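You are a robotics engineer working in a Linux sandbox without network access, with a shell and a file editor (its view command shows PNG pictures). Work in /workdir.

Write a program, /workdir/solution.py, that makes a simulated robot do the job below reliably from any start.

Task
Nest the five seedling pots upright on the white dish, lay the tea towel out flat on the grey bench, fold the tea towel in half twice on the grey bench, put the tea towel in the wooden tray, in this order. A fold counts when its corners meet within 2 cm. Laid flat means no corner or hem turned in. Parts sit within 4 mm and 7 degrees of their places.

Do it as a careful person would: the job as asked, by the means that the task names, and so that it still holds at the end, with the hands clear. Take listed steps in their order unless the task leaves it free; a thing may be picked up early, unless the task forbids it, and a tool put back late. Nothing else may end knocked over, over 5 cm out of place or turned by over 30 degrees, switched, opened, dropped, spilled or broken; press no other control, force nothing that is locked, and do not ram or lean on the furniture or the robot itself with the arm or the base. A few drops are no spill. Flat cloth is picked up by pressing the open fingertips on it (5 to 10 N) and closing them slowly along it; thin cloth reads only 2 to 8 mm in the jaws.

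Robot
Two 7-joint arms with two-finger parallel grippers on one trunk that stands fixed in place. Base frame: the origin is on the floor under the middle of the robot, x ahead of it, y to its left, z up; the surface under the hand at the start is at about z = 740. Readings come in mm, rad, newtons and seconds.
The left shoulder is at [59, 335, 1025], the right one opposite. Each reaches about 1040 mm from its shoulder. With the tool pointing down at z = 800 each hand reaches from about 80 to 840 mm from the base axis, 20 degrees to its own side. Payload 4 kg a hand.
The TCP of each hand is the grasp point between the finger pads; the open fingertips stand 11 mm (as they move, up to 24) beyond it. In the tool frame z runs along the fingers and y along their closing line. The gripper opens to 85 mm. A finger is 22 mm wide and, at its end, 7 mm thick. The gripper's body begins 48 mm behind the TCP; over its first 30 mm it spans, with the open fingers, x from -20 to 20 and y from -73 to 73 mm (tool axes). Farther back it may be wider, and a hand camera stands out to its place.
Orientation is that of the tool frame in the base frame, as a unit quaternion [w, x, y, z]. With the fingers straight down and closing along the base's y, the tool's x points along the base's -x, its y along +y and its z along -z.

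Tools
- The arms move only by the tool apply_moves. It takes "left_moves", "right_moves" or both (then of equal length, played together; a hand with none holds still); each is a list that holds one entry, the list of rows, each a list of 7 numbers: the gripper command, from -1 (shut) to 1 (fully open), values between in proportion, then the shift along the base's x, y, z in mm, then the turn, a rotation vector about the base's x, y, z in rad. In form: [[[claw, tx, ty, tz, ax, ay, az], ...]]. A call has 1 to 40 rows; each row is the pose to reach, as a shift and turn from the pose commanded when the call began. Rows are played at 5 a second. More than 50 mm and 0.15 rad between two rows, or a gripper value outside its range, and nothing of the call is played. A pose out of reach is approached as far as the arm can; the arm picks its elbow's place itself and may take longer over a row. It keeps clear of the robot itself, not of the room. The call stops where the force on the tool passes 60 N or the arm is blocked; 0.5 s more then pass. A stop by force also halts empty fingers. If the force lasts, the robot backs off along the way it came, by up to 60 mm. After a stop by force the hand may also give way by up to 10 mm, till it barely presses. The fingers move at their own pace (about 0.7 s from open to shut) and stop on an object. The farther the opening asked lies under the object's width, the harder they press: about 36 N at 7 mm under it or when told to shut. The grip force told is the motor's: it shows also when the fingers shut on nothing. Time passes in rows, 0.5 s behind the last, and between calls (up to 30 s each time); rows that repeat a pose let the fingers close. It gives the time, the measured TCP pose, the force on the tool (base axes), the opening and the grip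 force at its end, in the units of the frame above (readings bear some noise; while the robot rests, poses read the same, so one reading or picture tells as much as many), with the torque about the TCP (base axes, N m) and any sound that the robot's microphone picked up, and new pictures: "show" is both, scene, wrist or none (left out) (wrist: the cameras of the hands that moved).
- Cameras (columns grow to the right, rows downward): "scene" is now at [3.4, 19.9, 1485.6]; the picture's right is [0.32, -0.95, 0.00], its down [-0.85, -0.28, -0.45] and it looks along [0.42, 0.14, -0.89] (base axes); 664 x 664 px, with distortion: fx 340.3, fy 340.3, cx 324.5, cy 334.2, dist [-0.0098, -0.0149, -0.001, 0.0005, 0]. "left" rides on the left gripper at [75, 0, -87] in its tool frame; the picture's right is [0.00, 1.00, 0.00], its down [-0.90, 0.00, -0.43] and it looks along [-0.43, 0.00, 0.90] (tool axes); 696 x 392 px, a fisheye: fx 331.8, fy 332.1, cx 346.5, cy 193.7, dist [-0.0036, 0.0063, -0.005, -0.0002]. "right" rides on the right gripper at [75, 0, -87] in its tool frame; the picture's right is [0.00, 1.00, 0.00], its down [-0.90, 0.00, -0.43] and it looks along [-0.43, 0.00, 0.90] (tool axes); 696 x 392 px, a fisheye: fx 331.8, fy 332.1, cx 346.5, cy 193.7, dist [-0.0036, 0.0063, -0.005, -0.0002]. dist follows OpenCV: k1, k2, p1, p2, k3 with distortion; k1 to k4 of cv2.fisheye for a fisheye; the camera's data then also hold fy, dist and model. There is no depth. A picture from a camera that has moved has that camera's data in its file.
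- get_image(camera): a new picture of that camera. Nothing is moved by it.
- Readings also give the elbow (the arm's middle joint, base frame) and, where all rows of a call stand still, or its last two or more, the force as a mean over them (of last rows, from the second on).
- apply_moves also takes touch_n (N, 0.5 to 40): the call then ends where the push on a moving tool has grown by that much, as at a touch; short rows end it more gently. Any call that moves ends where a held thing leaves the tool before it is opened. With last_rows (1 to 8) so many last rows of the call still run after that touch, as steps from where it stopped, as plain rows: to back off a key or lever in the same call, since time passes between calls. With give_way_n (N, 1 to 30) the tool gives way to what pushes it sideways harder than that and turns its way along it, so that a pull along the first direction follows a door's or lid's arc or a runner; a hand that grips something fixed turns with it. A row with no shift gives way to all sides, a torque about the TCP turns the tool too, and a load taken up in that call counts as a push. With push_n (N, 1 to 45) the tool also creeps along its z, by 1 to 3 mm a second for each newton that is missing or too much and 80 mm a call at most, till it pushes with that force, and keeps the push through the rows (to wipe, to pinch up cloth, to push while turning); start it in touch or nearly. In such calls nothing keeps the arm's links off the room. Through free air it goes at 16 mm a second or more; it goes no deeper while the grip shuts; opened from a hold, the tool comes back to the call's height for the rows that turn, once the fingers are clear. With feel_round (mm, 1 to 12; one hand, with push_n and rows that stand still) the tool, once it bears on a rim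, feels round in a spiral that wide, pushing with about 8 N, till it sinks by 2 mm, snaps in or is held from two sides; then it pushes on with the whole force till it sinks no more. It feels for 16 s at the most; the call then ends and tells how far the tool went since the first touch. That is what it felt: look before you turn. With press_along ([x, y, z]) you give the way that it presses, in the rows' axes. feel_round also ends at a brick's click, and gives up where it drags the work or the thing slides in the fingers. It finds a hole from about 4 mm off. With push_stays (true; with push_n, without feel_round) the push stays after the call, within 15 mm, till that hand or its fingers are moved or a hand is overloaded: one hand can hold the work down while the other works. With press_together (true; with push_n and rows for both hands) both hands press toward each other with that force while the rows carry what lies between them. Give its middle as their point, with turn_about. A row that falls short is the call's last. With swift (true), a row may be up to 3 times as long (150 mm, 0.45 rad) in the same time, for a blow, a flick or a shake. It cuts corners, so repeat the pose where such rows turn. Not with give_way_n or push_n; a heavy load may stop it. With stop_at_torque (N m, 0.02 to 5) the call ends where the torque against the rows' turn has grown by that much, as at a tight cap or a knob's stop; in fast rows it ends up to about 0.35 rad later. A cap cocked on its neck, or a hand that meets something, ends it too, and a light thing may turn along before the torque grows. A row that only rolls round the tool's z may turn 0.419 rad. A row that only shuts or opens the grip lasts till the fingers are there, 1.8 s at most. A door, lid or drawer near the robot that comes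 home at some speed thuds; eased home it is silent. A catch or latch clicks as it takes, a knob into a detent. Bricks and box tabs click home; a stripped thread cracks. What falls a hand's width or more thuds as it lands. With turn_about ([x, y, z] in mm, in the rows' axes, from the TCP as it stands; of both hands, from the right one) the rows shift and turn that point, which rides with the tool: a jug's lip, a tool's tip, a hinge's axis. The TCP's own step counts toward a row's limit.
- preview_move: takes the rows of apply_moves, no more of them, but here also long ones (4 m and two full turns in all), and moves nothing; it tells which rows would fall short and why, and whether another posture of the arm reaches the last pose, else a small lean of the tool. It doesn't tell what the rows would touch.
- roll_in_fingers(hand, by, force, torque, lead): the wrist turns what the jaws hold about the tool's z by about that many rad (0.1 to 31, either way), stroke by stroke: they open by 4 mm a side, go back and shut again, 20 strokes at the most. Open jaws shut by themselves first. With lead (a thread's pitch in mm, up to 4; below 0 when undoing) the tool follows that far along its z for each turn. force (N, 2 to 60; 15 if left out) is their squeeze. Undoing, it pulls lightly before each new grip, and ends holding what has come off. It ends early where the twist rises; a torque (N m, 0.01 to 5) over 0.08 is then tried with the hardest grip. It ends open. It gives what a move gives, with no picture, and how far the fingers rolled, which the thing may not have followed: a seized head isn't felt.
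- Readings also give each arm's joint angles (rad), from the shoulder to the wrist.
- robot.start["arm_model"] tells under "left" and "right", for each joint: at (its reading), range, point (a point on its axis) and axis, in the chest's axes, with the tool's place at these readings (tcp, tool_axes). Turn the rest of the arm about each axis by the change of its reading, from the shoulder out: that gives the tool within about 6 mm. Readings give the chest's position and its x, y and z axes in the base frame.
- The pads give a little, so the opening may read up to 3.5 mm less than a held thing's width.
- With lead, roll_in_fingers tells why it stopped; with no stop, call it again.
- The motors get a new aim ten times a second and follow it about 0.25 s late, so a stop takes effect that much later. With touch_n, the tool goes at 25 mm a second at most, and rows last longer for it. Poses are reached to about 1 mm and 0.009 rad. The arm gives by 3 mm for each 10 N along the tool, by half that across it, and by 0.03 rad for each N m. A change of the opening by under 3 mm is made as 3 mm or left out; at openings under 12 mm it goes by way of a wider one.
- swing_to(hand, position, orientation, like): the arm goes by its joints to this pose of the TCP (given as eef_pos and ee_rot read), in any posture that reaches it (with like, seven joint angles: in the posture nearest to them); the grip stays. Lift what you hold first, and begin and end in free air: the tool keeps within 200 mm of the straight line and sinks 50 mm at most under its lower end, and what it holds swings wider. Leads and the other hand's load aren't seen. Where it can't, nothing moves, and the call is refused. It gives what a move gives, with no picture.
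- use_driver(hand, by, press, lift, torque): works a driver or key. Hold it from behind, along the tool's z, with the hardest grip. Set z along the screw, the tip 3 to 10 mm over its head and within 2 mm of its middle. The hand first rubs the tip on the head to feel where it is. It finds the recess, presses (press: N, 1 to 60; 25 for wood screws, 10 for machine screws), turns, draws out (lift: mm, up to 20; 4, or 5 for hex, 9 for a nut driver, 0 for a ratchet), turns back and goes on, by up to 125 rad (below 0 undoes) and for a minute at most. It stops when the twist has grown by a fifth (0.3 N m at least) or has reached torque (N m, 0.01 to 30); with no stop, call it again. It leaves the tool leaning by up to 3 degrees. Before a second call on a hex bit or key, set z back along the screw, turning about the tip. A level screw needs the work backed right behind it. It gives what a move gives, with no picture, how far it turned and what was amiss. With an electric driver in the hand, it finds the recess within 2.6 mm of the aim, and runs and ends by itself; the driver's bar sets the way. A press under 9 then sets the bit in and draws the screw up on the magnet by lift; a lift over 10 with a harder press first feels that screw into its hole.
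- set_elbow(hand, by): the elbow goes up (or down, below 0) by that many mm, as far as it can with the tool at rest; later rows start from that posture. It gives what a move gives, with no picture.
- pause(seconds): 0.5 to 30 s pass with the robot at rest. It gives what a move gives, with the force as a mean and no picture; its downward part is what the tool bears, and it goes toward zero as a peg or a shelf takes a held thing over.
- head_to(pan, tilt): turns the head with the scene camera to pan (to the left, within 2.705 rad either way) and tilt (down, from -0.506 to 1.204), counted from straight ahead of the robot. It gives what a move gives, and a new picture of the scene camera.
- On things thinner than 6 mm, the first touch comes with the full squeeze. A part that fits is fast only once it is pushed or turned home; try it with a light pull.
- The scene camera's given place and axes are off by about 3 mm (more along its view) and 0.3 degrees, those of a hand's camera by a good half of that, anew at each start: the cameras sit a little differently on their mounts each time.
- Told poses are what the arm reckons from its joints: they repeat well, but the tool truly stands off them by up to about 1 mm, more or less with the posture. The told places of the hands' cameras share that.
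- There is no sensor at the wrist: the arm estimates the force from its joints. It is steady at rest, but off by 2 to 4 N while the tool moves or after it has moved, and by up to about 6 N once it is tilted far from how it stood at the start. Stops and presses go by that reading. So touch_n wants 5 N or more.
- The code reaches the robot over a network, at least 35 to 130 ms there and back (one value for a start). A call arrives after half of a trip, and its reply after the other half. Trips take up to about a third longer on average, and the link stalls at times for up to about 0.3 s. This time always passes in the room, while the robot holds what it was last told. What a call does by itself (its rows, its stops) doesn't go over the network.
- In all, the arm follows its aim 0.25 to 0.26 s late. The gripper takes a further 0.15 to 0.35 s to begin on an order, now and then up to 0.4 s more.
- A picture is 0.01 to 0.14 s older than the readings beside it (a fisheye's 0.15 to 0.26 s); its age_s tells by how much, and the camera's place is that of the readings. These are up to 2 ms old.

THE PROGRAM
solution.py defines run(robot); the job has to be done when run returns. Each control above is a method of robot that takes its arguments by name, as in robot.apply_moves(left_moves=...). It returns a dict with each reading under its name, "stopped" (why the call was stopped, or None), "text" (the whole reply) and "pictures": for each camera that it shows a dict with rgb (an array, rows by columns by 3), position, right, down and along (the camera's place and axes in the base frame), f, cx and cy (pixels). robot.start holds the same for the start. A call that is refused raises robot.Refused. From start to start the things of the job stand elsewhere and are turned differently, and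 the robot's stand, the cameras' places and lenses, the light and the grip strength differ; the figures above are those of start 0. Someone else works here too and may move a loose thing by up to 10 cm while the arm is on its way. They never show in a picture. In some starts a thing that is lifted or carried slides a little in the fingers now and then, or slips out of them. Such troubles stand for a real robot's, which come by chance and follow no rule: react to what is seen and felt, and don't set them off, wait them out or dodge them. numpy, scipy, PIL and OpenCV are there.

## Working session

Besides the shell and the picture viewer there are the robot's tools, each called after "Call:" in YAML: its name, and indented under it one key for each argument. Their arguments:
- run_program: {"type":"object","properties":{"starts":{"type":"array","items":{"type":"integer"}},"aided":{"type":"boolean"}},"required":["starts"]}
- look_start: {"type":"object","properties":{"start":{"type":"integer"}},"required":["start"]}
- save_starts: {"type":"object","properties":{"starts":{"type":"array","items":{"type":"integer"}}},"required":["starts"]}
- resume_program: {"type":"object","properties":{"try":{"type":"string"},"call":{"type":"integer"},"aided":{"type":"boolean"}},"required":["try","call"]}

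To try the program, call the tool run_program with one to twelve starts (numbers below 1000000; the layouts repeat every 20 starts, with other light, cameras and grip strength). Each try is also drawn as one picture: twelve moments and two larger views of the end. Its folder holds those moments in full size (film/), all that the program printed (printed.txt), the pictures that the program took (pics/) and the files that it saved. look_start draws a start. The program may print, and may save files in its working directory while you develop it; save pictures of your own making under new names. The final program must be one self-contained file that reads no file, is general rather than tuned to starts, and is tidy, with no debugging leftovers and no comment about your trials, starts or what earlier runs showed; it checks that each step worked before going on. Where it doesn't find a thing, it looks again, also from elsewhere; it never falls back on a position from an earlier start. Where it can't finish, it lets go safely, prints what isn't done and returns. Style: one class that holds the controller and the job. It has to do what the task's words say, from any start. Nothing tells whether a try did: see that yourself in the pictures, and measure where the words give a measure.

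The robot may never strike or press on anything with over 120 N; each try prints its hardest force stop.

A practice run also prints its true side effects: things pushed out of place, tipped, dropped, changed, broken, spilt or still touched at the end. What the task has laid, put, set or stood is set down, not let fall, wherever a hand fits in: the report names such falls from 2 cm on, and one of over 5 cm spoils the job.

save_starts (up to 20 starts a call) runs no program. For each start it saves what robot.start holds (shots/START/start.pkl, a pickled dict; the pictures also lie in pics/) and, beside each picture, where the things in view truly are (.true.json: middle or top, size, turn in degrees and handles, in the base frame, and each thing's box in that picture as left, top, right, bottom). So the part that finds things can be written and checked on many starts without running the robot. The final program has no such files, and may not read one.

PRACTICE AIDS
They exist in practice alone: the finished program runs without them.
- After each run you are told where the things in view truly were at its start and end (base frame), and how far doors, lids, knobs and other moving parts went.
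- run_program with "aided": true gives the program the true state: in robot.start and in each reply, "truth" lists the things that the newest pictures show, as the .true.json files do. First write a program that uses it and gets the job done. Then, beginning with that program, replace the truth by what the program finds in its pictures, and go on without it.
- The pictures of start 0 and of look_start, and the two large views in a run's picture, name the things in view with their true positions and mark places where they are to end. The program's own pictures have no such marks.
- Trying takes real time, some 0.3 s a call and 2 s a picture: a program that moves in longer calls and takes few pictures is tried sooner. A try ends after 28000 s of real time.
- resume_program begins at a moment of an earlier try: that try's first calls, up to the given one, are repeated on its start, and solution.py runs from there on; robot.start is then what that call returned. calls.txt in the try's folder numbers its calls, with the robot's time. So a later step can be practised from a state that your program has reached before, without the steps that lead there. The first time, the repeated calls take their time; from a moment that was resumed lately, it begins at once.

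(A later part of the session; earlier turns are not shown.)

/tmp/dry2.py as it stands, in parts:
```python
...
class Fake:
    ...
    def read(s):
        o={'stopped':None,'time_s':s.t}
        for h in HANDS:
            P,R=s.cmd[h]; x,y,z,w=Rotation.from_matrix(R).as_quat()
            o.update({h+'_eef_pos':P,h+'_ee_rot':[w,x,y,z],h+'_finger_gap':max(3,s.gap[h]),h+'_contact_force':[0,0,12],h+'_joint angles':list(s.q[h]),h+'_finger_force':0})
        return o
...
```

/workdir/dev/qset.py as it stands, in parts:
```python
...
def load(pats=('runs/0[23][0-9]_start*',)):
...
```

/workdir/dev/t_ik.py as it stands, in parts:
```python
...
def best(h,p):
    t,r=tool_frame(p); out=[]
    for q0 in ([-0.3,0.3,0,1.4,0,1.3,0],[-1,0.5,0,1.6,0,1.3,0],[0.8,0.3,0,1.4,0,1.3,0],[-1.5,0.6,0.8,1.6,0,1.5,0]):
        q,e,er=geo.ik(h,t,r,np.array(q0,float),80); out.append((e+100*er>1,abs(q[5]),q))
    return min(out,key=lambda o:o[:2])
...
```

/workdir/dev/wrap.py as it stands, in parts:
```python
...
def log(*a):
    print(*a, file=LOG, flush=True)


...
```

```bash
cd /workdir && for n in 161 165 168 171 175 178; do echo "--- $n"; grep -B7 "== let_go.*slipped" runs/028_start$n/log.txt | grep -v "^      \|^    s" | sed -E 's/ J\[[^]]*\]//g' | cut -c1-200; done
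```

```text
--- 161
486s/1224 bear_down_726 | l 473.9+172.0j z754.2 F[-0.4,0.9,0.6] gap 36.4 gf 0 
488s/1228 bear_down_726 | l 473.6+171.9j z746.4 F[1.2,-0.7,0.8] gap 36.4 gf 0 
489s/1233 bear_down_726 | l 474.1+171.6j z742.6 F[0.8,0.6,6.8] gap 36.4 gf 1 
494s/1259 grab_corner_762 | l 474.4+171.3j z744.1 F[-1.0,0.2,8.0] gap 1.6 gf 5 
GRAB True folded True 492.1+205.1j true off 1.92
498s/1266 lift_793 | l 474.0+171.9j z1149.8 F[0.8,-1.4,-1.3] gap 0.0 gf 0 
498s/1266 lift_793 | l 474.0+171.9j z1149.8 F[0.8,-1.4,-1.3] gap 0.0 gf 0 
== let_go <run_path>.Trouble: the towel slipped out t=498
--
518s/1295 grab_heap_784 | l 412.1+108.6j z742.7 F[0.1,-1.3,0.3] gap 34.3 gf 0 STOP stopped in row 20 (left hand): the force on the tool changed by as much as was asked; the 
521s/1308 grab_heap_785 | l 412.4+108.0j z742.8 F[1.7,0.2,4.8] gap 0.8 gf 29 
523s/1314 grab_heap_788 | l 411.7+108.8j z827.1 F[1.2,0.6,0.9] gap 34.1 gf 0 
524s/1315 grab_heap_783 | l 418.2+126.4j z829.5 F[0.0,0.5,0.4] gap 29.9 gf 0 
529s/1321 grab_heap_784 | l 417.6+125.5j z743.2 F[-0.5,-0.4,2.0] gap 29.9 gf 0 STOP stopped in row 20 (left hand): the force on the tool changed by as much as was asked; the 
534s/1342 grab_heap_785 | l 418.8+125.0j z743.2 F[0.7,-2.3,7.1] gap 1.3 gf 1 
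538s/1347 lift_793 | l 417.7+126.4j z1147.4 F[-0.5,-2.3,-0.7] gap 0.8 gf 0 
== let_go <run_path>.Trouble: the towel slipped out t=538
--
564s/1395 grab_heap_783 | l 447.8+141.2j z830.2 F[-0.1,-1.5,-0.4] gap 29.9 gf 0 
569s/1404 grab_heap_784 | l 448.4+140.5j z743.4 F[-0.3,0.3,2.1] gap 29.9 gf 0 STOP stopped in row 20 (left hand): the force on the tool changed by as much as was asked; the 
574s/1423 grab_heap_785 | l 449.1+140.4j z743.3 F[0.6,-1.4,7.1] gap 1.6 gf 4 
578s/1438 lift_793 | l 447.4+140.7j z1148.4 F[0.2,-2.5,-0.6] gap 1.3 gf 2 
== take_lowest(left
582s/1447 hoist_800 | l 539.9-0.1j z1609.1 F[-0.3,-1.8,0.0] gap 0.0 gf 0 
582s/1447 hoist_800 | l 539.9-0.1j z1609.1 F[-0.3,-1.8,0.0] gap 0.0 gf 0 
== let_go <run_path>.Trouble: the towel slipped out t=582
--- 165
366s/916 grab_heap_783 | l 441.3+161.7j z830.6 F[-1.5,0.7,-1.2] gap 59.6 gf 0 
370s/920 grab_heap_784 | l 442.1+162.4j z736.8 F[-1.6,-0.5,0.8] gap 59.6 gf 0 STOP stopped in row 20 (left hand): the force on the tool changed by as much as was asked; the 
373s/928 grab_heap_785 | l 443.7+161.4j z741.8 F[0.2,0.6,5.8] gap 1.6 gf 22 
376s/937 lift_793 | l 441.8+161.9j z1146.7 F[-0.6,-1.7,-2.8] gap 1.2 gf 23 
== take_lowest(left
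381s/949 hoist_800 | l 540.3+0.1j z1609.3 F[-2.6,-0.5,-0.7] gap 0.0 gf 19 
381s/949 hoist_800 | l 540.3+0.1j z1609.3 F[-2.6,-0.5,-0.7] gap 0.0 gf 19 
== let_go <run_path>.Trouble: the towel slipped out t=381
--
773s/2210 take_lowest_834 | r 516.2+10.5j z935.1 F[0.3,-0.9,-4.5] gap 85.2 gf 0 
779s/2225 take_lowest_835 | r 516.3+11.5j z935.7 F[0.0,-2.7,-5.5] gap 2.4 gf 10 
785s/2248 take_lowest_837 | l 540.0+0.3j z1599.6 F[-0.7,-1.0,-3.8] gap 0.0 gf 18 
785s/2248 take_lowest_837 | l 540.0+0.3j z1599.6 F[-0.7,-1.0,-3.8] gap 0.0 gf 18 
790s/2263 take_lowest_840 | l 540.3+0.2j z1585.8 F[-3.2,-0.8,-0.8] gap 0.0 gf 19 | r 516.3+11.5j z935.4 F[0.6,-2.2,-5.4] gap 2.4 gf 11 
== let_go <run_path>.Trouble: the towel slipped out t=790
--- 168
502s/1153 grab_heap_785 | l 421.3-24.7j z749.1 F[0.7,1.6,7.2] gap 0.8 gf 34 
505s/1159 grab_heap_788 | l 419.7-23.4j z826.3 F[-0.2,-0.8,0.0] gap 34.0 gf 0 
506s/1159 grab_heap_783 | l 428.6-8.6j z829.3 F[1.1,-0.5,0.0] gap 30.0 gf 0 
510s/1164 grab_heap_784 | l 429.5-9.2j z749.1 F[-0.7,0.0,2.3] gap 30.0 gf 0 STOP stopped in row 19 (left hand): the force on the tool changed by as much as was asked; the 
516s/1185 grab_heap_785 | l 430.7-10.1j z749.3 F[0.9,-0.5,7.0] gap 1.2 gf 2 
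520s/1192 lift_793 | l 430.9-9.2j z1149.8 F[0.4,-0.3,-1.5] gap 0.5 gf 0 
520s/1192 lift_793 | l 430.9-9.2j z1149.8 F[0.4,-0.3,-1.5] gap 0.5 gf 0 
== let_go <run_path>.Trouble: the towel slipped out t=520
--
971s/2440 grab_heap_783 | l 420.3+11.8j z829.5 F[-0.2,0.4,0.3] gap 30.0 gf 0 
975s/2447 grab_heap_784 | l 420.1+11.8j z749.1 F[0.6,-0.4,4.3] gap 30.0 gf 0 STOP stopped in row 18 (left hand): the force on the tool changed by as much as was asked; the 
981s/2470 grab_heap_785 | l 420.7+12.0j z749.0 F[0.8,0.9,7.5] gap 1.2 gf 4 
984s/2488 lift_793 | l 419.8+11.4j z1146.2 F[1.2,-0.1,-0.2] gap 1.2 gf 3 
== take_lowest(left
989s/2505 hoist_800 | l 539.7+0.4j z1610.5 F[2.2,-0.1,-0.1] gap 0.5 gf 0 
989s/2505 hoist_800 | l 539.7+0.4j z1610.5 F[2.2,-0.1,-0.1] gap 0.5 gf 0 
== let_go <run_path>.Trouble: the towel slipped out t=989
--- 171
979s/2880 bear_down_726 | l 642.1+119.4j z750.2 F[-0.4,1.6,0.5] gap 36.5 gf 0 
980s/2883 bear_down_726 | l 642.8+119.0j z743.9 F[-0.9,1.0,4.1] gap 36.5 gf 0 
981s/2886 bear_down_726 | l 642.8+119.0j z743.5 F[-0.1,1.2,6.8] gap 36.9 gf 0 
987s/2907 grab_corner_762 | l 645.0+118.6j z744.8 F[-0.7,1.3,9.2] gap 2.5 gf 3 
GRAB True folded True 675.4+137.2j true off 1.37
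991s/2912 lift_793 | l 644.4+119.4j z1150.0 F[-2.2,-0.7,-2.4] gap 0.0 gf 18 
991s/2912 lift_793 | l 644.4+119.4j z1150.0 F[-2.2,-0.7,-2.4] gap 0.0 gf 18 
== let_go <run_path>.Trouble: the towel slipped out t=991
--- 175
680s/1995 take_peak_900 | r 353.1+183.6j z742.2 F[0.4,1.8,8.6] gap 3.7 gf 9 
== spread() after call 400
682s/1999 hang_925 | l 260.1+360.2j z890.3 F[1.5,-1.4,-1.0] gap 2.8 gf 6 | r 352.9+182.1j z828.3 F[-0.1,3.2,-1.0] gap 3.7 gf 9 
685s/2016 hang_926 | l 539.8+338.6j z1291.1 F[1.7,-4.6,-2.8] gap 2.8 gf 6 | r 539.5+94.7j z1288.8 F[0.5,3.9,0.7] gap 3.7 gf 9 
689s/2028 hang_928 | l 540.4+393.5j z1290.5 F[0.0,0.3,-0.2] gap 0.0 gf 27 | r 539.6+42.4j z1290.8 F[0.2,0.4,0.3] gap 3.7 gf 8 
689s/2028 hang_928 | l 540.4+393.5j z1290.5 F[0.0,0.3,-0.2] gap 0.0 gf 27 | r 539.6+42.4j z1290.8 F[0.2,0.4,0.3] gap 3.7 gf 8 
692s/2040 spread_934 | l 729.5+387.8j z1289.2 F[0.2,0.6,-2.1] gap 0.0 gf 27 | r 730.6+47.8j z1289.7 F[4.2,-0.1,-0.8] gap 3.7 gf 9 
== let_go <run_path>.Trouble: the towel slipped out t=692
--- 178
723s/2002 grab_corner_762 | l 665.8+318.9j z748.8 F[1.6,0.5,-0.5] gap 36.0 gf 0 
724s/2004 bear_down_726 | l 666.0+318.9j z740.3 F[0.6,3.1,4.7] gap 36.4 gf 0 
725s/2006 bear_down_726 | l 666.4+319.1j z740.3 F[-1.1,2.5,8.0] gap 36.4 gf 1 
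731s/2018 grab_corner_762 | l 667.5+318.9j z741.4 F[-0.4,1.7,7.2] gap 1.3 gf 2 
GRAB True folded False 693.6+346.1j true off 1.92
735s/2022 lift_793 | l 667.7+265.0j z1149.6 F[0.2,1.1,1.5] gap 0.4 gf 0 
735s/2022 lift_793 | l 667.7+265.0j z1149.6 F[0.2,1.1,1.5] gap 0.4 gf 0 
== let_go <run_path>.Trouble: the towel slipped out t=735
```

```bash
cd /workdir && ls runs/028_start166 | head -20; sed -n 30,48p runs/028_start166/calls.txt | cut -c1-250; grep -l "left the tool" runs/*/calls.txt 2>/dev/null | wc -l; python - <<'EOF'
import pickle,glob,numpy as np
for n in (174,):
    last=None
    for f in sorted(glob.glob(f'/workdir/runs/028_start{n}/s*.pkl')):
        d=pickle.load(open(f,'rb'))
        p=[np.round(t['centre']).tolist() for t in d['truth'] if t['name']=='seedling pot']
        if p and int(f.split('/s')[-1][:3])>18:
            m=np.round(np.mean(p,0)/5)
            if last is None or abs(m-last).max()>1: print(f.split('/')[-1],d['state']['time_s'],p)
            last=m
EOF
```

```text
calls.txt
film
film.png
log.txt
pics
printed.txt
s001_locate_dish_568_scene.pkl
s002_locate_dish_571_left.pkl
s003_locate_dish_581_left.pkl
s004_locate_dish_581_left.pkl
s005_nest_pots_628_left.pkl
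s006_take_pot_647_left.pkl
s007_set_pot_702_left.pkl
s008_take_pot_647_left.pkl
s009_survey_stack_615_left.pkl
s010_nest_pots_628_left.pkl
s011_take_pot_647_left.pkl
solution.py
30 53.5 s apply_moves
31 53.6 s get_image
32 55.9 s apply_moves
33 56.1 s get_image
34 61.1 s apply_moves
35 61.3 s get_image
36 68.0 s apply_moves
37 73.3 s apply_moves
38 74.8 s apply_moves
39 76.3 s apply_moves
40 83.0 s apply_moves
41 84.8 s apply_moves
42 86.4 s apply_moves
43 88.0 s apply_moves
44 89.1 s apply_moves
45 90.1 s apply_moves
46 91.1 s apply_moves
47 92.2 s apply_moves
48 93.2 s apply_moves
0
s019_find_tip_807_right.pkl 133.2 [[504.0, 430.0, 844.0], [504.0, 430.0, 826.0], [505.0, 430.0, 808.0], [505.0, 429.0, 772.0], [505.0, 430.0, 790.0]]
s084_view_sides_957_left.pkl 748.0 [[661.0, 484.0, 767.0], [619.0, 471.0, 767.0], [589.0, 459.0, 768.0], [548.0, 443.0, 772.0], [571.0, 452.0, 769.0]]
```

```bash
cd /workdir && ls runs/028_start166/*.pkl runs/028_start167/*.pkl runs/028_start169/*.pkl | grep -v "locate_dish" | awk -F/ '{print $2"/"$3}' | tr '\n' ' ' | fold -w 200 | head -30; cat dev/sheet.py
```

```text
028_start166/s005_nest_pots_628_left.pkl 028_start166/s006_take_pot_647_left.pkl 028_start166/s007_set_pot_702_left.pkl 028_start166/s008_take_pot_647_left.pkl 028_start166/s009_survey_stack_615_left.
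pkl 028_start166/s010_nest_pots_628_left.pkl 028_start166/s011_take_pot_647_left.pkl 028_start167/s005_nest_pots_628_left.pkl 028_start167/s006_take_pot_647_left.pkl 028_start167/s007_set_pot_702_left
.pkl 028_start167/s008_take_pot_647_left.pkl 028_start167/s009_set_pot_702_left.pkl 028_start167/s010_take_pot_647_left.pkl 028_start167/s011_set_pot_702_left.pkl 028_start167/s012_take_pot_647_left.p
kl 028_start167/s013_survey_stack_615_left.pkl 028_start167/s014_nest_pots_628_left.pkl 028_start167/s015_take_pot_647_left.pkl 028_start167/s016_survey_stack_615_left.pkl 028_start167/s017_nest_pots_
628_left.pkl 028_start167/s018_take_pot_647_left.pkl 028_start167/s019_survey_stack_615_left.pkl 028_start167/s020_nest_pots_628_left.pkl 028_start167/s021_take_pot_647_left.pkl 028_start167/s022_surv
ey_stack_615_left.pkl 028_start167/s023_nest_pots_628_left.pkl 028_start167/s024_take_pot_647_left.pkl 028_start167/s025_survey_stack_615_left.pkl 028_start167/s026_nest_pots_628_left.pkl 028_start167
/s027_take_pot_647_left.pkl 028_start167/s028_set_pot_702_left.pkl 028_start167/s029_survey_stack_615_left.pkl 028_start167/s030_nest_pots_628_left.pkl 028_start167/s031_take_pot_647_left.pkl 028_star
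t167/s032_survey_stack_615_left.pkl 028_start167/s033_nest_pots_628_left.pkl 028_start167/s034_take_pot_647_left.pkl 028_start167/s035_survey_stack_615_left.pkl 028_start167/s036_nest_pots_628_left.pk
l 028_start167/s037_take_pot_647_left.pkl 028_start167/s038_survey_stack_615_left.pkl 028_start167/s039_nest_pots_628_left.pkl 028_start167/s040_take_pot_647_left.pkl 028_start167/s041_survey_stack_61
5_left.pkl 028_start167/s042_nest_pots_628_left.pkl 028_start167/s043_take_pot_647_left.pkl 028_start167/s044_survey_stack_615_left.pkl 028_start167/s045_nest_pots_628_left.pkl 028_start167/s046_surve
y_stack_615_left.pkl 028_start167/s047_nest_pots_628_left.pkl 028_start167/s048_survey_stack_615_left.pkl 028_start167/s049_nest_pots_628_left.pkl 028_start167/s050_take_pot_647_left.pkl 028_start167/
s051_survey_stack_615_left.pkl 028_start167/s052_nest_pots_628_left.pkl 028_start167/s053_take_pot_647_left.pkl 028_start167/s054_survey_stack_615_left.pkl 028_start167/s055_nest_pots_628_left.pkl 028
_start167/s056_take_pot_647_left.pkl 028_start167/s057_survey_stack_615_left.pkl 028_start167/s058_nest_pots_628_left.pkl 028_start167/s059_take_pot_647_left.pkl 028_start169/s005_nest_pots_628_left.p
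kl 028_start169/s006_take_pot_647_left.pkl 028_start169/s007_set_pot_702_left.pkl 028_start169/s008_take_pot_647_left.pkl 028_start169/s009_set_pot_702_left.pkl 028_start169/s010_take_pot_647_left.pkl
 028_start169/s011_set_pot_702_left.pkl 028_start169/s012_take_pot_647_left.pkl 028_start169/s013_survey_stack_615_left.pkl 028_start169/s014_nest_pots_628_left.pkl 028_start169/s015_take_pot_647_left
.pkl 028_start169/s016_set_pot_702_left.pkl 028_start169/s017_take_pot_647_left.pkl 028_start169/s018_survey_stack_615_left.pkl 028_start169/s019_nest_pots_628_left.pkl 028_start169/s020_take_pot_647_
left.pkl 028_start169/s021_survey_stack_615_left.pkl 028_start169/s022_nest_pots_628_left.pkl 028_start169/s023_survey_stack_615_left.pkl 028_start169/s024_nest_pots_628_left.pkl 028_start169/s025_sur
vey_stack_615_left.pkl 028_start169/s026_nest_pots_628_left.pkl 028_start169/s027_survey_stack_615_left.pkl 028_start169/s028_nest_pots_628_left.pkl 028_start169/s029_take_pot_647_left.pkl 028_start16
9/s030_survey_stack_615_left.pkl 028_start169/s031_nest_pots_628_left.pkl 028_start169/s032_take_pot_647_left.pkl 028_start169/s033_survey_stack_615_left.pkl 028_start169/s034_nest_pots_628_left.pkl 0
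28_start169/s035_take_pot_647_left.pkl 028_start169/s036_survey_stack_615_left.pkl 028_start169/s037_nest_pots_628_left.pkl 028_start169/s038_take_pot_647_left.pkl 028_start169/s039_survey_stack_615_l
eft.pkl 028_start169/s040_survey_stack_615_left.pkl 028_start169/s041_nest_pots_628_left.pkl 028_start169/s042_survey_stack_615_left.pkl 028_start169/s043_nest_pots_628_left.pkl 028_start169/s044_take
_pot_647_left.pkl 028_start169/s045_survey_stack_615_left.pkl 028_start169/s046_nest_pots_628_left.pkl 028_start169/s047_take_pot_647_left.pkl 028_start169/s048_survey_stack_615_left.pkl 028_start169/
s049_nest_pots_628_left.pkl 028_start169/s050_take_pot_647_left.pkl 028_start169/s051_survey_stack_615_left.pkl 028_start169/s052_nest_pots_628_left.pkl 028_start169/s053_take_pot_647_left.pkl import sys, glob, cv2, numpy as np, os
# sheet.py out cols scale files...
out, cols, scale = sys.argv[1], int(sys.argv[2]), float(sys.argv[3])
ims = []
for f in sys.argv[4:]:
    if f.endswith('.pkl'):
        import pickle
        im = pickle.load(open(f, 'rb'))['pic']['rgb'][:, :, ::-1].copy()
    else:
        im = cv2.imread(f)
    im = cv2.resize(im, None, fx=scale, fy=scale, interpolation=cv2.INTER_AREA if scale < 1 else cv2.INTER_CUBIC)
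    cv2.putText(im, os.path.basename(f)[:-4], (4, 14), 0, 0.5, (0, 0, 255), 1)
    ims.append(im)
rows = []
for i in range(0, len(ims), cols):
    r = ims[i:i + cols]
    h = max(a.shape[0] for a in r)
    rows.append(np.hstack([np.pad(a, ((0, h - a.shape[0]), (0, 0), (0, 0))) for a in r]))
w = max(r.shape[1] for r in rows)
cv2.imwrite(out, np.vstack([np.pad(r, ((0, 0), (0, w - r.shape[1]), (0, 0))) for r in rows]))
```

```bash
cd /workdir && python dev/sheet.py /tmp/a.png 3 0.62 runs/028_start166/s010*.pkl runs/028_start166/s011*.pkl runs/028_start167/s014*.pkl runs/028_start167/s015*.pkl runs/028_start169/s019*.pkl runs/028_start169/s020*.pkl runs/028_start166/film/$(ls runs/028_start166/film | tail -1); for n in 166 167 169; do python - <<EOF
import pickle,glob
for f in sorted(glob.glob('/workdir/runs/028_start$n/s*survey_stack*.pkl')+glob.glob('/workdir/runs/028_start$n/s*nest_pots*.pkl'))[1:5]:
    d=pickle.load(open(f,'rb'))
    print($n,f.split('/')[-1][:12],[[round(x) for x in t['centre']] for t in d['truth'] if t['name']=='seedling pot'])
EOF
done; python - <<'EOF'
import pickle,glob
for f in sorted(glob.glob('/workdir/runs/028_start174/s*.pkl'))[66:90]:
    d=pickle.load(open(f,'rb'))
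    print(f.split('/')[-1],d['state']['time_s'],[[round(x) for x in t['centre']] for t in d['truth'] if t['name']=='seedling pot'][:1])
print(d['truth'][0].keys())
EOF
```

```text
166 s009_survey_ [[276, 593, 768], [276, 488, 768], [380, 594, 768], [507, 475, 772], [372, 527, 764]]
166 s010_nest_po [[276, 593, 768], [276, 488, 768], [380, 594, 768], [507, 475, 772], [372, 527, 764]]
167 s013_survey_ [[257, 577, 768], [266, 440, 764], [511, 483, 808], [509, 482, 772], [510, 482, 790]]
167 s014_nest_po [[257, 577, 768], [266, 440, 764], [511, 483, 808], [509, 482, 772], [510, 482, 790]]
167 s016_survey_ [[257, 577, 768], [266, 440, 764], [511, 483, 808], [509, 482, 772], [510, 482, 790]]
167 s017_nest_po [[257, 577, 768], [266, 440, 764], [511, 483, 808], [509, 482, 772], [510, 482, 790]]
169 s013_survey_ [[272, 582, 768], [184, 395, 768], [508, 472, 808], [509, 472, 790], [509, 472, 772]]
169 s014_nest_po [[272, 582, 768], [184, 395, 768], [508, 472, 808], [509, 472, 790], [509, 472, 772]]
169 s018_survey_ [[508, 472, 826], [186, 395, 768], [508, 473, 808], [509, 472, 790], [509, 472, 772]]
169 s019_nest_po [[508, 472, 826], [186, 395, 768], [508, 473, 808], [509, 472, 790], [509, 472, 772]]
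s067_find_tip_812_right.pkl 531.2 [[506, 431, 844]]
s068_find_tip_812_right.pkl 532.9 [[506, 431, 844]]
s069_find_tip_812_right.pkl 534.4 [[506, 431, 844]]
s070_take_peak_897_right.pkl 564.8 [[506, 431, 844]]
s071_view_sides_957_left.pkl 607.9 [[506, 431, 844]]
s072_view_sides_957_right.pkl 607.9 [[506, 431, 844]]
s073_view_sides_957_left.pkl 622.8 [[506, 431, 844]]
s074_view_sides_957_right.pkl 622.8 [[506, 431, 844]]
s075_locate_tray_540_scene.pkl 634.5 [[506, 431, 844]]
s076_find_tip_807_right.pkl 657.6 [[506, 431, 844]]
s077_find_tip_812_right.pkl 659.1 [[506, 431, 844]]
s078_find_tip_812_right.pkl 660.8 [[506, 431, 844]]
s079_find_tip_812_right.pkl 662.5 [[506, 431, 844]]
s080_find_tip_812_right.pkl 664.0 [[506, 431, 844]]
s081_take_peak_897_right.pkl 686.9 [[506, 431, 844]]
s082_view_sides_957_left.pkl 730.9 [[506, 431, 844]]
s083_view_sides_957_right.pkl 730.9 [[506, 431, 844]]
s084_view_sides_957_left.pkl 748.0 [[661, 484, 767]]
s085_view_sides_957_right.pkl 748.0 [[661, 484, 767]]
s086_locate_tray_540_scene.pkl 761.5 [[661, 484, 767]]
s087_find_tip_807_right.pkl 782.2 [[661, 484, 767]]
s088_find_tip_812_right.pkl 783.6 [[661, 484, 767]]
s089_find_tip_812_right.pkl 785.4 [[661, 484, 767]]
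s090_find_tip_812_right.pkl 787.0 [[661, 484, 767]]
dict_keys(['name', 'centre', 'size', 'yaw', 'tilt', 'foot_top_z'])
```

View /tmp/a.png

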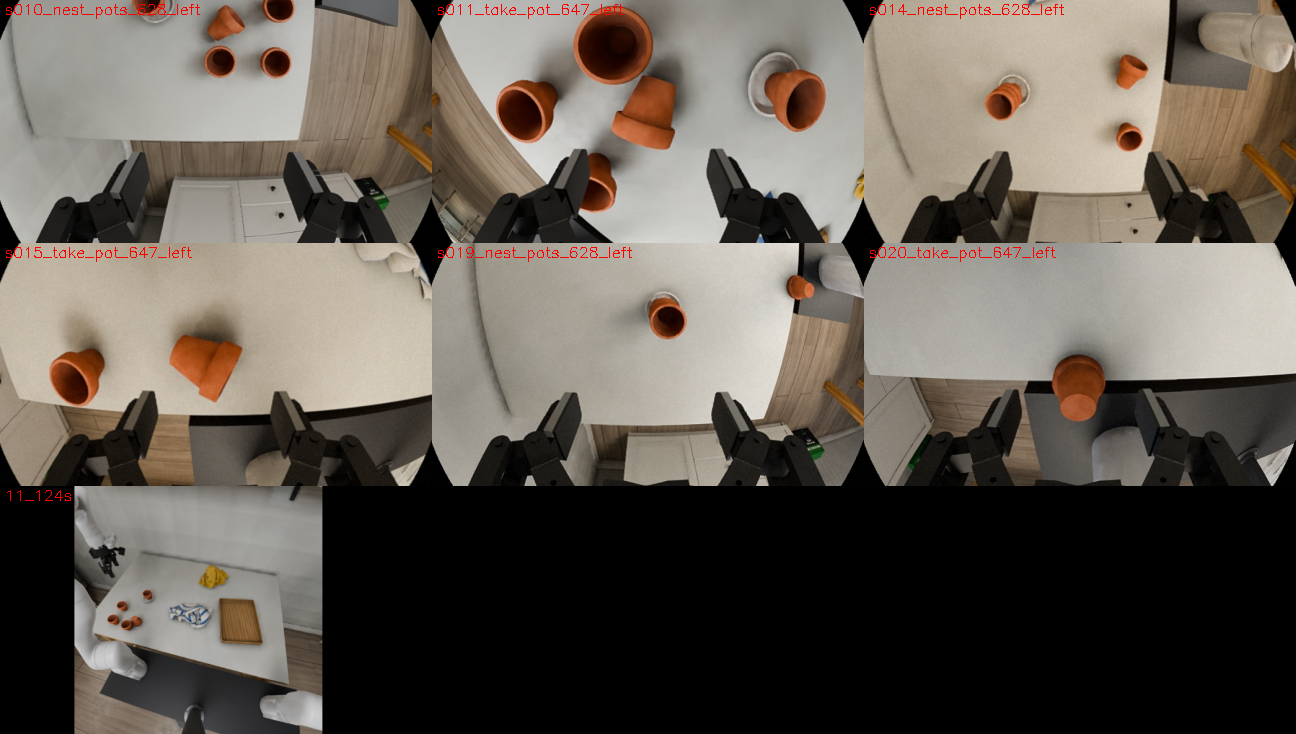

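```bash
cd /workdir && grep -A22 "s082_view" runs/028_start174/log.txt | cut -c1-330; grep -B8 "== let_go.*out of reach" runs/028_start176/log.txt | cut -c1-330; python dev/sheet.py /tmp/a.png 2 0.8 runs/028_start174/s082*.pkl runs/028_start174/s083*.pkl runs/028_start174/s084*.pkl runs/028_start174/s073*.pkl
```

```text
    s082_view_sides_957_left [[484, 411, 761], [178, 315, 745], [169, 64, 627], [541, 76, 741]] open 0.72
    s083_view_sides_957_right [[484, 411, 761], [178, 315, 745], [169, 64, 627], [541, 76, 741]] open 0.72
      find_stripes -> (478.0+419.8j, <-169.5, 1.00)
      find_corner -> (484.4+421.0j, <-169.5, False, True)
      find_stripes -> (535.7+77.6j, <-171.4, 1.00)
      find_corner -> (542.2+78.5j, <-171.4, False, True)
734s/1958 slide_945 | l 477.9+356.9j z749.2 F[0.3,0.1,-1.8] gap 0.0 gf 30 J[0.3,0.7,0.5,2.0,-0.6,0.6,0.6] | r 516.5+138.6j z751.8 F[-0.4,-0.1,2.5] gap 0.0 gf 27 J[0.8,1.1,0.1,0.9,-0.1,1.1,-0.8] 
736s/1965 bear_down_726 | l 477.6+356.9j z741.9 F[-1.6,-0.9,0.9] gap 0.0 gf 30 J[0.3,0.7,0.5,2.0,-0.6,0.6,0.6] | r 515.6+137.4j z744.2 F[0.0,-0.1,1.5] gap 0.0 gf 28 J[0.8,1.1,0.1,0.9,-0.1,1.1,-0.8] 
737s/1971 bear_down_726 | l 478.1+356.6j z740.4 F[-2.4,-0.4,7.4] gap 0.0 gf 30 J[0.3,0.7,0.5,2.0,-0.6,0.6,0.6] | r 515.6+137.4j z741.0 F[0.1,0.1,2.5] gap 0.0 gf 28 J[0.8,1.1,0.1,0.9,-0.1,1.1,-0.8] 
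738s/1978 bear_down_726 | l 478.1+356.6j z740.5 F[-1.9,-0.5,5.1] gap 0.0 gf 30 J[0.3,0.7,0.5,2.0,-0.6,0.6,0.6] | r 515.8+137.8j z740.8 F[-0.7,-0.9,5.9] gap 0.0 gf 27 J[0.8,1.1,0.1,0.9,-0.1,1.1,-0.8] 
743s/2005 slide_946 | l 680.6+294.4j z740.2 F[-3.0,-1.4,5.4] gap 0.0 gf 30 J[0.3,1.1,0.6,1.1,-0.5,1.1,0.3] | r 680.2+71.1j z741.9 F[-0.4,1.5,5.8] gap 0.0 gf 28 J[0.6,1.2,0.1,0.7,-0.1,1.1,-0.5] 
744s/2009 slide_947 | l 679.1+295.0j z795.8 F[-1.4,0.7,-2.3] gap 0.0 gf 30 J[0.3,1.0,0.6,1.1,-0.5,1.2,0.2] | r 679.3+69.0j z795.6 F[0.0,-0.3,0.2] gap 0.0 gf 28 J[0.6,1.1,0.1,0.7,-0.1,1.2,-0.6] 
== survey_flat
748s/2013 view_sides_956 | l 446.0+316.7j z959.5 F[0.1,-2.2,-1.2] gap 84.8 gf 0 J[0.3,0.2,0.3,1.8,-0.1,1.1,1.6] | r 446.3+47.8j z960.5 F[-0.9,1.3,0.5] gap 85.1 gf 0 J[0.6,0.6,-0.3,1.2,0.2,1.3,0.7] 
    s084_view_sides_957_left [[700, 350, 747], [301, 324, 742], [196, 23, 741], [692, 7, 741]] open 0.94
    s085_view_sides_957_right [[700, 350, 747], [301, 324, 742], [196, 23, 741], [692, 7, 741]] open 0.94
      find_stripes -> (690.6+351.7j, <177.5, 1.00)
      find_corner -> (697.1+351.4j, <177.5, False, True)
      find_stripes -> (684.8+8.9j, <176.7, 1.00)
      find_corner -> (691.3+8.5j, <176.7, False, True)
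      find_stripes -> (295.8+260.8j, <-1.4, 0.77)
      find_corner -> (289.3+260.9j, <-1.4, False, True)
      find_stripes -> (237.6+26.5j, <-3.8, 1.00)
    s059_survey_quarter_1104_right [[714, 141, 743], [706, 135, 746], [712, 120, 748], [704, 146, 741]] open 0.27
      find_stripes -> (670.0+140.9j, <163.8, 0.91)
RES2 spread 27.2 (6.0+8.0j, -5.0+10.0j, 10.0-13.0j) z [746 743 741 748] W fringe 0.0+11.0j w 168.0 out True MEET T err -6.3+6.1j T 123.8+86.8j
== stow
477s/1226 park_531 | l 450.1+560.4j z1000.1 F[-0.7,-1.1,1.5] gap 84.8 gf 0 J[-1.1,0.5,-1.0,1.5,0.5,1.4,1.3] | r 451.1-558.8j z998.8 F[0.5,-1.0,-0.3] gap 84.8 gf 0 J[-0.7,0.4,-0.2,1.5,0.1,1.3,1.7] 
    s060_locate_tray_540_scene [[714, 141, 743], [706, 135, 746], [712, 120, 748], [704, 146, 741]] open 0.27
      find_tray -> (480.4-166.6j, <-22.9, 320.1, 231.8)
486s/1237 enter_line_1071 | r 480.7-170.8j z899.9 F[1.8,-1.2,-1.1] gap 66.0 gf 0 J[0.4,0.4,-0.0,1.8,0.1,0.9,-0.8] | l 653.7+12.8j z904.4 F[-1.5,-0.2,-0.8] gap 65.6 gf 0 J[0.5,1.3,-0.2,0.0,0.1,1.9,-0.1] MISS 28 
== let_go <run_path>.Trouble: a pose is out of reach t=486
```

View /tmp/a.png

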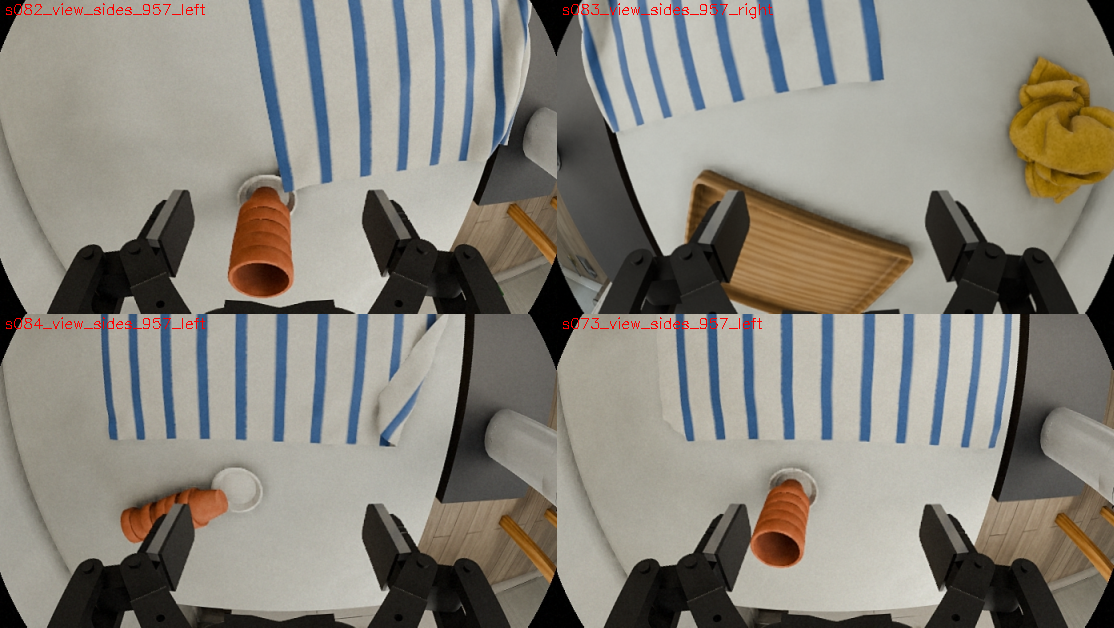

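```bash
cd /workdir && cat > dev/t_ear.py <<'EOF'
import glob,re,ast,numpy as np,itertools,sys
R=np.array([0,492,492+344j,344j])
def ears(c):
    c=np.array(c); z=c[:,0]+1j*c[:,1]; best=None
    for M in (R,R.conj()):
        for k in list(itertools.combinations(range(4),3))+list(itertools.combinations(range(4),2)):
            k=list(k); a=M[k]-M[k].mean(); b=z[k]-z[k].mean(); r=(b*a.conj()).sum(); r/=abs(r)
            e=abs((M-M[k].mean())*r+z[k].mean()-z); s=np.minimum(e,15).sum()+0.01*e.sum()
            if best is None or s<best[0]: best=s,e
    return best[1],z
for d in sorted(glob.glob('runs/02[3-8]_*')):
    L=open(d+'/log.txt').read().split('\n'); out=[]; on=False
    for l in L:
        if l.startswith('== find_hems') or l.startswith('== survey_flat'): on=True
        m=re.match(r'\s+s\d+_view_sides\S+ (\[\[.*\]\])',l)
        if on and m:
            on=False; e,z=ears(ast.literal_eval(m.group(1)))
            mid=z.mean()
            out.append(','.join('%d%s%s%.0f'%(i,'nf'[int(z[i].real>mid.real)],'rl'[int(z[i].imag>mid.imag)],e[i]) for i in range(4) if e[i]>16) or 'ok')
    if len(out)>1: print(d[5:],' | '.join(out))
EOF
python dev/t_ear.py
```

```text
023_start80 ok | 1nr17
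023_start83 ok | ok
023_start88 ok | ok
023_start90 ok | ok
023_start97 ok | ok
025_start100 ok | ok
025_start101 ok | ok
025_start102 ok | ok
025_start103 ok | ok
025_start104 ok | ok
025_start108 0nl58,1fl25 | 2fr22
025_start110 ok | 2nl118,3fl198
025_start113 ok | ok
026_start120 3fr21 | ok
026_start121 ok | ok
026_start123 ok | ok
026_start124 ok | ok
026_start128 ok | 2nl31,3fl119
026_start129 ok | ok
026_start132 ok | ok
026_start134 ok | ok
026_start137 ok | ok
027_start140 ok | ok
027_start141 ok | 3fl47
027_start142 ok | 1nl94,2nr104
027_start143 3fl41 | ok
027_start144 1fl27 | ok
027_start148 ok | ok
027_start149 1fl25 | ok | ok
027_start150 ok | ok
027_start152 ok | ok
027_start153 ok | ok
027_start154 ok | 3fl99
028_start161 ok | ok
028_start165 ok | 1fr24
028_start168 ok | ok
028_start171 ok | ok | ok
028_start174 1fl49 | 1nl113,2nr33 | 1fl47 | 1nl102 | 1fl44 | 1nl101
028_start176 ok | ok
028_start178 3fr82 | 3nr100 | ok | ok
028_start179 ok | 1fr157,2fl226
```

```bash
cd /workdir && cat > dev/t_grab.py <<'EOF'
import glob,re
for d in sorted(glob.glob('runs/02[3-8]_*')):
    L=open(d+'/log.txt').read().split('\n'); folded=0; cur=None; gap=None; t=0; rows=[]
    for l in L:
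        m=re.match(r'(\d+)s/',l)
        if m: t=int(m.group(1))
        if l.startswith('== fold_once'): folded=1
        if l.startswith('== fold_again'): folded=2
        if l.startswith('== stow'): folded=3
        if l.startswith('== grab_heap'): cur=dict(f=folded,t=t,g=[],n=0)
        if cur:
            m=re.search(r'grab_heap_\d+ .* gap ([\d.]+) gf (\d+)',l)
            if m:
                g=float(m.group(1))
                if g>20: gap=g
                elif not cur['g'] or cur['g'][-1]!=(round(gap),g): cur['g'].append((round(gap),g))
            if l.startswith('== take_lowest'): cur['n']+=1
            if l.startswith('== lay_diagonal') or l.startswith('== let_go'):
                if cur['f']: print(d[5:],'f',cur['f'],cur['g'][:4],'turns',cur['n'],'time',t-cur['t'],'OK' if 'lay_d' in l else l[-40:])
                if cur['n']: folded=0
                cur=None
EOF
python dev/t_grab.py; grep -B1 "^GRAB" runs/028*/log.txt | grep -o "gap [0-9.]* gf [0-9]*\|GRAB.*" | paste - - | head -20; grep -h "grab_corner_762" runs/028*/log.txt | grep -o "gap [0-9.]* gf [0-9]*" | tr '\n' ';'
```

```text
023_start80 f 3 [(60, 2.4)] turns 2 time 128 OK
023_start82 f 3 [(60, 3.5)] turns 3 time 123 OK
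023_start83 f 3 [(60, 6.5)] turns 3 time 120 OK
023_start88 f 2 [(60, 2.4)] turns 2 time 79 OK
023_start90 f 3 [(60, 3.7)] turns 1 time 57 run_path>.Trouble: the towel slipped out
023_start97 f 3 [(59, 4.3)] turns 3 time 145 OK
025_start100 f 3 [(61, 3.2)] turns 2 time 75 OK
025_start101 f 3 [(60, 2.7)] turns 5 time 211 OK
025_start102 f 3 [(60, 3.2)] turns 3 time 124 OK
025_start103 f 3 [(60, 3.6)] turns 5 time 203 OK
025_start104 f 3 [(60, 4.9)] turns 3 time 118 OK
025_start109 f 3 [(58, 5.2)] turns 5 time 204 OK
025_start112 f 2 [(60, 4.0)] turns 5 time 199 OK
025_start113 f 3 [(60, 4.3)] turns 2 time 71 OK
025_start117 f 3 [(60, 4.4)] turns 3 time 105 OK
026_start120 f 2 [(59, 2.9)] turns 3 time 127 h>.Trouble: the towel does not hang open
026_start121 f 3 [(60, 4.8)] turns 3 time 162 h>.Trouble: the towel does not hang open
026_start122 f 2 [(60, 6.8)] turns 3 time 131 h>.Trouble: the towel does not hang open
026_start123 f 1 [(60, 2.3)] turns 2 time 79 OK
026_start124 f 3 [(59, 3.1)] turns 1 time 56 run_path>.Trouble: the towel slipped out
026_start128 f 3 [(59, 4.4)] turns 2 time 82 OK
026_start129 f 3 [(60, 6.4)] turns 3 time 110 OK
026_start130 f 3 [(57, 6.0)] turns 1 time 65 run_path>.Trouble: the towel slipped out
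026_start132 f 3 [(60, 4.4)] turns 2 time 82 OK
026_start133 f 3 [(60, 5.6)] turns 4 time 156 OK
026_start137 f 3 [(60, 8.1)] turns 3 time 119 OK
027_start140 f 2 [(35, 2.4)] turns 2 time 152 OK
027_start141 f 2 [(34, 2.1)] turns 2 time 82 OK
027_start142 f 3 [(34, 5.2), (30, 2.4)] turns 1 time 59 run_path>.Trouble: the towel slipped out
027_start150 f 3 [(34, 1.9)] turns 2 time 80 OK
027_start152 f 3 [(34, 2.8)] turns 2 time 78 OK
027_start153 f 3 [(34, 7.0), (30, 3.1), (34, 5.9), (61, 3.9)] turns 2 time 154 OK
027_start154 f 3 [(34, 2.1)] turns 4 time 139 OK
028_start161 f 2 [(34, 0.8), (30, 1.3)] turns 0 time 30 th>.Trouble: the towel slipped out t=538
028_start161 f 2 [(34, 0.8), (30, 1.6)] turns 1 time 35 th>.Trouble: the towel slipped out t=582
028_start168 f 3 [(34, 0.8), (30, 1.2)] turns 0 time 31 th>.Trouble: the towel slipped out t=520
028_start168 f 3 [(34, 6.5), (30, 2.0)] turns 2 time 107 OK
028_start168 f 3 [(34, 0.0), (30, 1.2)] turns 1 time 38 th>.Trouble: the towel slipped out t=989
028_start171 f 3 [(34, 3.6), (30, 0.0), (60, 3.2)] turns 3 time 144 OK
028_start171 f 2 [(34, 4.0), (30, 4.0), (60, 3.2)] turns 2 time 115 OK
028_start176 f 3 [(34, 2.0)] turns 2 time 80 OK
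028_start179 f 2 [(34, 0.0), (30, 2.0)] turns 2 time 88 OK
gap 1.6 gf 5	GRAB True folded True 492.1+205.1j true off 1.92
gap 85.2 gf 0	GRAB False folded False 696.8+335.1j true off 4.23
gap 3.2 gf 5	GRAB True folded False 697.6+335.7j true off 4.01
gap 85.2 gf 0	GRAB False folded True 505.3+77.7j true off 1.81
gap 85.2 gf 0	GRAB False folded True 496.6+88.8j true off 3.78
gap 85.1 gf 0	GRAB False folded True 596.0-112.9j true off 2.13
gap 2.5 gf 3	GRAB True folded True 675.4+137.2j true off 1.37
gap 1.9 gf 15	GRAB True folded False 657.9+351.0j true off 33.2
gap 2.6 gf 23	GRAB True folded False 694.8+355.3j true off 4.22
gap 1.9 gf 29	GRAB True folded False 658.2+352.9j true off 36.2
gap 2.6 gf 38	GRAB True folded False 697.1+351.4j true off 3.26
gap 1.6 gf 38	GRAB True folded False 656.2+353.4j true off 29.9
gap 2.4 gf 8	GRAB True folded False 687.2+353.1j true off 2.43
gap 1.3 gf 2	GRAB True folded False 693.6+346.1j true off 1.92
gap 36.4 gf 0;gap 1.6 gf 5;gap 36.4 gf 0;gap 7.6 gf 22;gap 36.4 gf 0;gap 3.2 gf 5;gap 36.0 gf 0;gap 8.5 gf 34;gap 36.5 gf 0;gap 9.5 gf 32;gap 35.9 gf 0;gap 10.8 gf 20;gap 36.5 gf 0;gap 2.5 gf 3;gap 36.5 gf 0;gap 1.9 gf 15;gap 36.5 gf 0;gap 2.6 gf 23;gap 36.5 gf 0;gap 1.9 gf 29;gap 36.5 gf 0;gap 2.6 gf 38;gap 35.8 gf 0;gap 1.6 gf 38;gap 35.6 gf 0;gap 2.4 gf 8;gap 36.0 gf 0;gap 1.3 gf 2;
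```

```bash
cd /workdir && cat > dev/t_shear2.py <<'EOF'
import glob,re,ast,numpy as np
rows=[]
for d in sorted(glob.glob('runs/02[3-8]_*')):
    L=open(d+'/log.txt').read().split('\n'); on=False
    for i,l in enumerate(L):
        if l.startswith('== find_hems') or l.startswith('== survey_flat'): on=True; C=[]; z=None
        if not on: continue
        m=re.match(r'\s+s\d+_view_sides\S+ (\[\[.*\]\])',l)
        if m: c=np.array(ast.literal_eval(m.group(1))); z=c[:,0]+1j*c[:,1]
        m=re.match(r'\s+find_corner -> \(([^,]+), <([^,]+), (\w+), (\w+)',l)
        if m: C.append((complex(m.group(1)),np.exp(1j*np.radians(float(m.group(2)))),m.group(4)=='True'))
        if len(C)==4:
            on=False
            if not all(x[2] for x in C): continue
            fl,fr,nl,nr=[z[np.argmax((z*w).real)] for w in (1-1j,1+1j,-1-1j,-1+1j)]
            if abs(abs(fl-nl)-492)>10 or abs(abs(fr-nr)-492)>10: continue
            true=np.degrees(np.angle((fl+fr-nl-nr)/((fl+nl-fr-nr)/1j)))
            e=[C[0][0]-C[2][0],C[1][0]-C[3][0]]; a=[C[2][1]-C[0][1],C[3][1]-C[1][1]]
            own=[np.degrees(np.angle(x/y)) for x,y in zip(e,a)]
            old=np.degrees(np.angle(sum(e)/((C[0][0]+C[2][0]-C[1][0]-C[3][0])/1j)))
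            nxt=[x for x in L[i:i+200] if x.startswith('RES1')]
            dd=np.nan
            if nxt:
                m=re.search(r'\(([^,]+), ([^)]+)\)',nxt[0])
                try: dd=np.mean([complex(x).imag if x[0]!='<' else 0 for x in m.groups()])
                except Exception: pass
            rows.append((true,old,np.mean(own),*own,dd))
R=np.array(rows); print(len(R))
for k,n in ((1,'old'),(2,'own')):
    p=np.polyfit(R[:,0],R[:,k],1); print(n,np.round(p,2),'resid',np.std(R[:,k]-np.polyval(p,R[:,0])).round(2))
ok=np.isfinite(R[:,-1])&(abs(R[:,-1])<30)
for k,n in ((0,'true'),(1,'old'),(2,'own')):
    p=np.polyfit(R[ok,k],R[ok,-1],1); print('d~',n,np.round(p,2),'resid',np.std(R[ok,-1]-np.polyval(p,R[ok,k])).round(2),'of',R[ok,-1].std().round(2))
print(np.round(R[np.argsort(R[:,0])][::2],1).tolist())
EOF
python dev/t_shear2.py; grep -B12 "^FLAT1 seen the towel does not lie flat true \(1.14\|-4.38\)" runs/028_start1{65,78}/log.txt | grep "find_corner\|view_sides.*\[\[" | cut -c1-170
```

```text
73
old [0.71 0.43] resid 1.03
own [ 0.05 -0.37] resid 0.39
d~ true [4.77 0.13] resid 3.73 of 5.14
d~ old [ 2.78 -2.52] resid 4.87 of 5.14
d~ own [-2.47 -4.14] resid 5.06 of 5.14
[[-2.1, -0.9, -1.2, -2.2, -0.2, -6.5], [-2.0, -0.7, -0.8, -1.7, -0.0, -5.0], [-1.7, -0.8, -0.1, -0.3, 0.0, -9.5], [-1.7, -0.3, -0.1, -1.0, 0.7, -9.5], [-1.5, -0.5, -0.4, -0.9, -0.0, -7.0], [-1.5, -0.7, -0.5, -1.5, 0.5, -7.5], [-1.4, 0.4, -0.4, -1.1, 0.3, -6.0], [-1.2, -0.1, -0.6, -1.6, 0.4, -7.5], [-1.2, -0.3, -0.4, -1.1, 0.4, -6.0], [-1.1, -0.7, -0.8, -1.8, 0.2, -6.5], [-1.0, -0.1, -0.3, -1.2, 0.6, -6.0], [-1.0, -0.1, -0.5, -1.4, 0.4, -7.0], [-1.0, -0.2, -0.1, -1.1, 0.8, -4.5], [-0.9, -0.7, -0.7, -1.1, -0.3, -4.5], [-0.9, -0.5, -0.6, -1.4, 0.2, -6.5], [-0.8, 0.3, -0.2, -0.6, 0.1, -5.0], [-0.8,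 -0.3, -0.4, -1.4, 0.7, -4.5], [-0.6, -0.1, -0.1, -1.1, 0.8, -6.5], [-0.6, -0.3, -0.9, -1.3, -0.5, -38.5], [-0.5, 0.2, -0.5, -1.5, 0.4, 1.5], [-0.5, -0.3, -0.3, -1.1, 0.5, -4.5], [-0.4, 0.6, -0.1, -0.6, 0.4, 2.5], [-0.4, -0.6, -0.5, -1.8, 0.7, -0.5], [-0.3, -0.4, -0.5, -1.4, 0.4, 1.5], [-0.3, 0.3, -0.4, -0.9, 0.1, 1.0], [-0.3, 0.1, -0.7, -1.6, 0.1, -1.5], [-0.2, -0.1, -1.0, -1.5, -0.5, 3.5], [-0.1, 0.4, 0.0, -1.2, 1.3, 2.5], [-0.1, 0.1, -0.5, -1.6, 0.6, 2.0], [-0.1, 0.1, -0.7, -0.5, -0.8, 1.5], [-0.0, -0.3, -0.7, -1.7, 0.3, 2.5], [0.1, -0.1, -0.3, -1.2, 0.7, 0.0], [0.5, 3.2, -0.9, -1.5, -0.3, nan], [0.6, 0.7, 0.1, -0.8, 1.1, 3.5], [0.9, -0.6, -0.8, -2.3, 0.6, 10.0], [1.0, -2.4, -1.3, -1.7, -0.9, -7.5], [1.4, 3.0, -0.1, -0.8, 0.6, nan]]
runs/028_start165/log.txt-    s043_view_sides_957_left [[693, 337, 741], [200, 321, 741], [207, -10, 750], [697, -8, 741]] open 1.0
runs/028_start165/log.txt-    s044_view_sides_957_right [[693, 337, 741], [200, 321, 741], [207, -10, 750], [697, -8, 741]] open 1.0
runs/028_start165/log.txt-      find_corner -> (696.8+335.1j, <-177.9, False, True)
runs/028_start165/log.txt-      find_corner -> (699.8-4.7j, <-179.8, False, True)
runs/028_start165/log.txt-      find_corner -> (238.0+329.0j, <2.2, False, True)
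runs/028_start165/log.txt-      find_corner -> (203.5-9.3j, <1.0, True, True)
runs/028_start178/log.txt-    s082_view_sides_957_left [[692, 345, 741], [197, 351, 746], [195, 7, 741], [691, 1, 741]] open 0.98
runs/028_start178/log.txt-    s083_view_sides_957_right [[692, 345, 741], [197, 351, 746], [195, 7, 741], [691, 1, 741]] open 0.98
runs/028_start178/log.txt-      find_corner -> (693.6+346.1j, <-179.4, False, True)
runs/028_start178/log.txt-      find_corner -> (692.7+6.0j, <177.9, False, True)
runs/028_start178/log.txt-      find_corner -> (196.7+348.4j, <1.3, True, True)
runs/028_start178/log.txt-      find_corner -> (228.8+10.5j, <-1.4, False, True)
```

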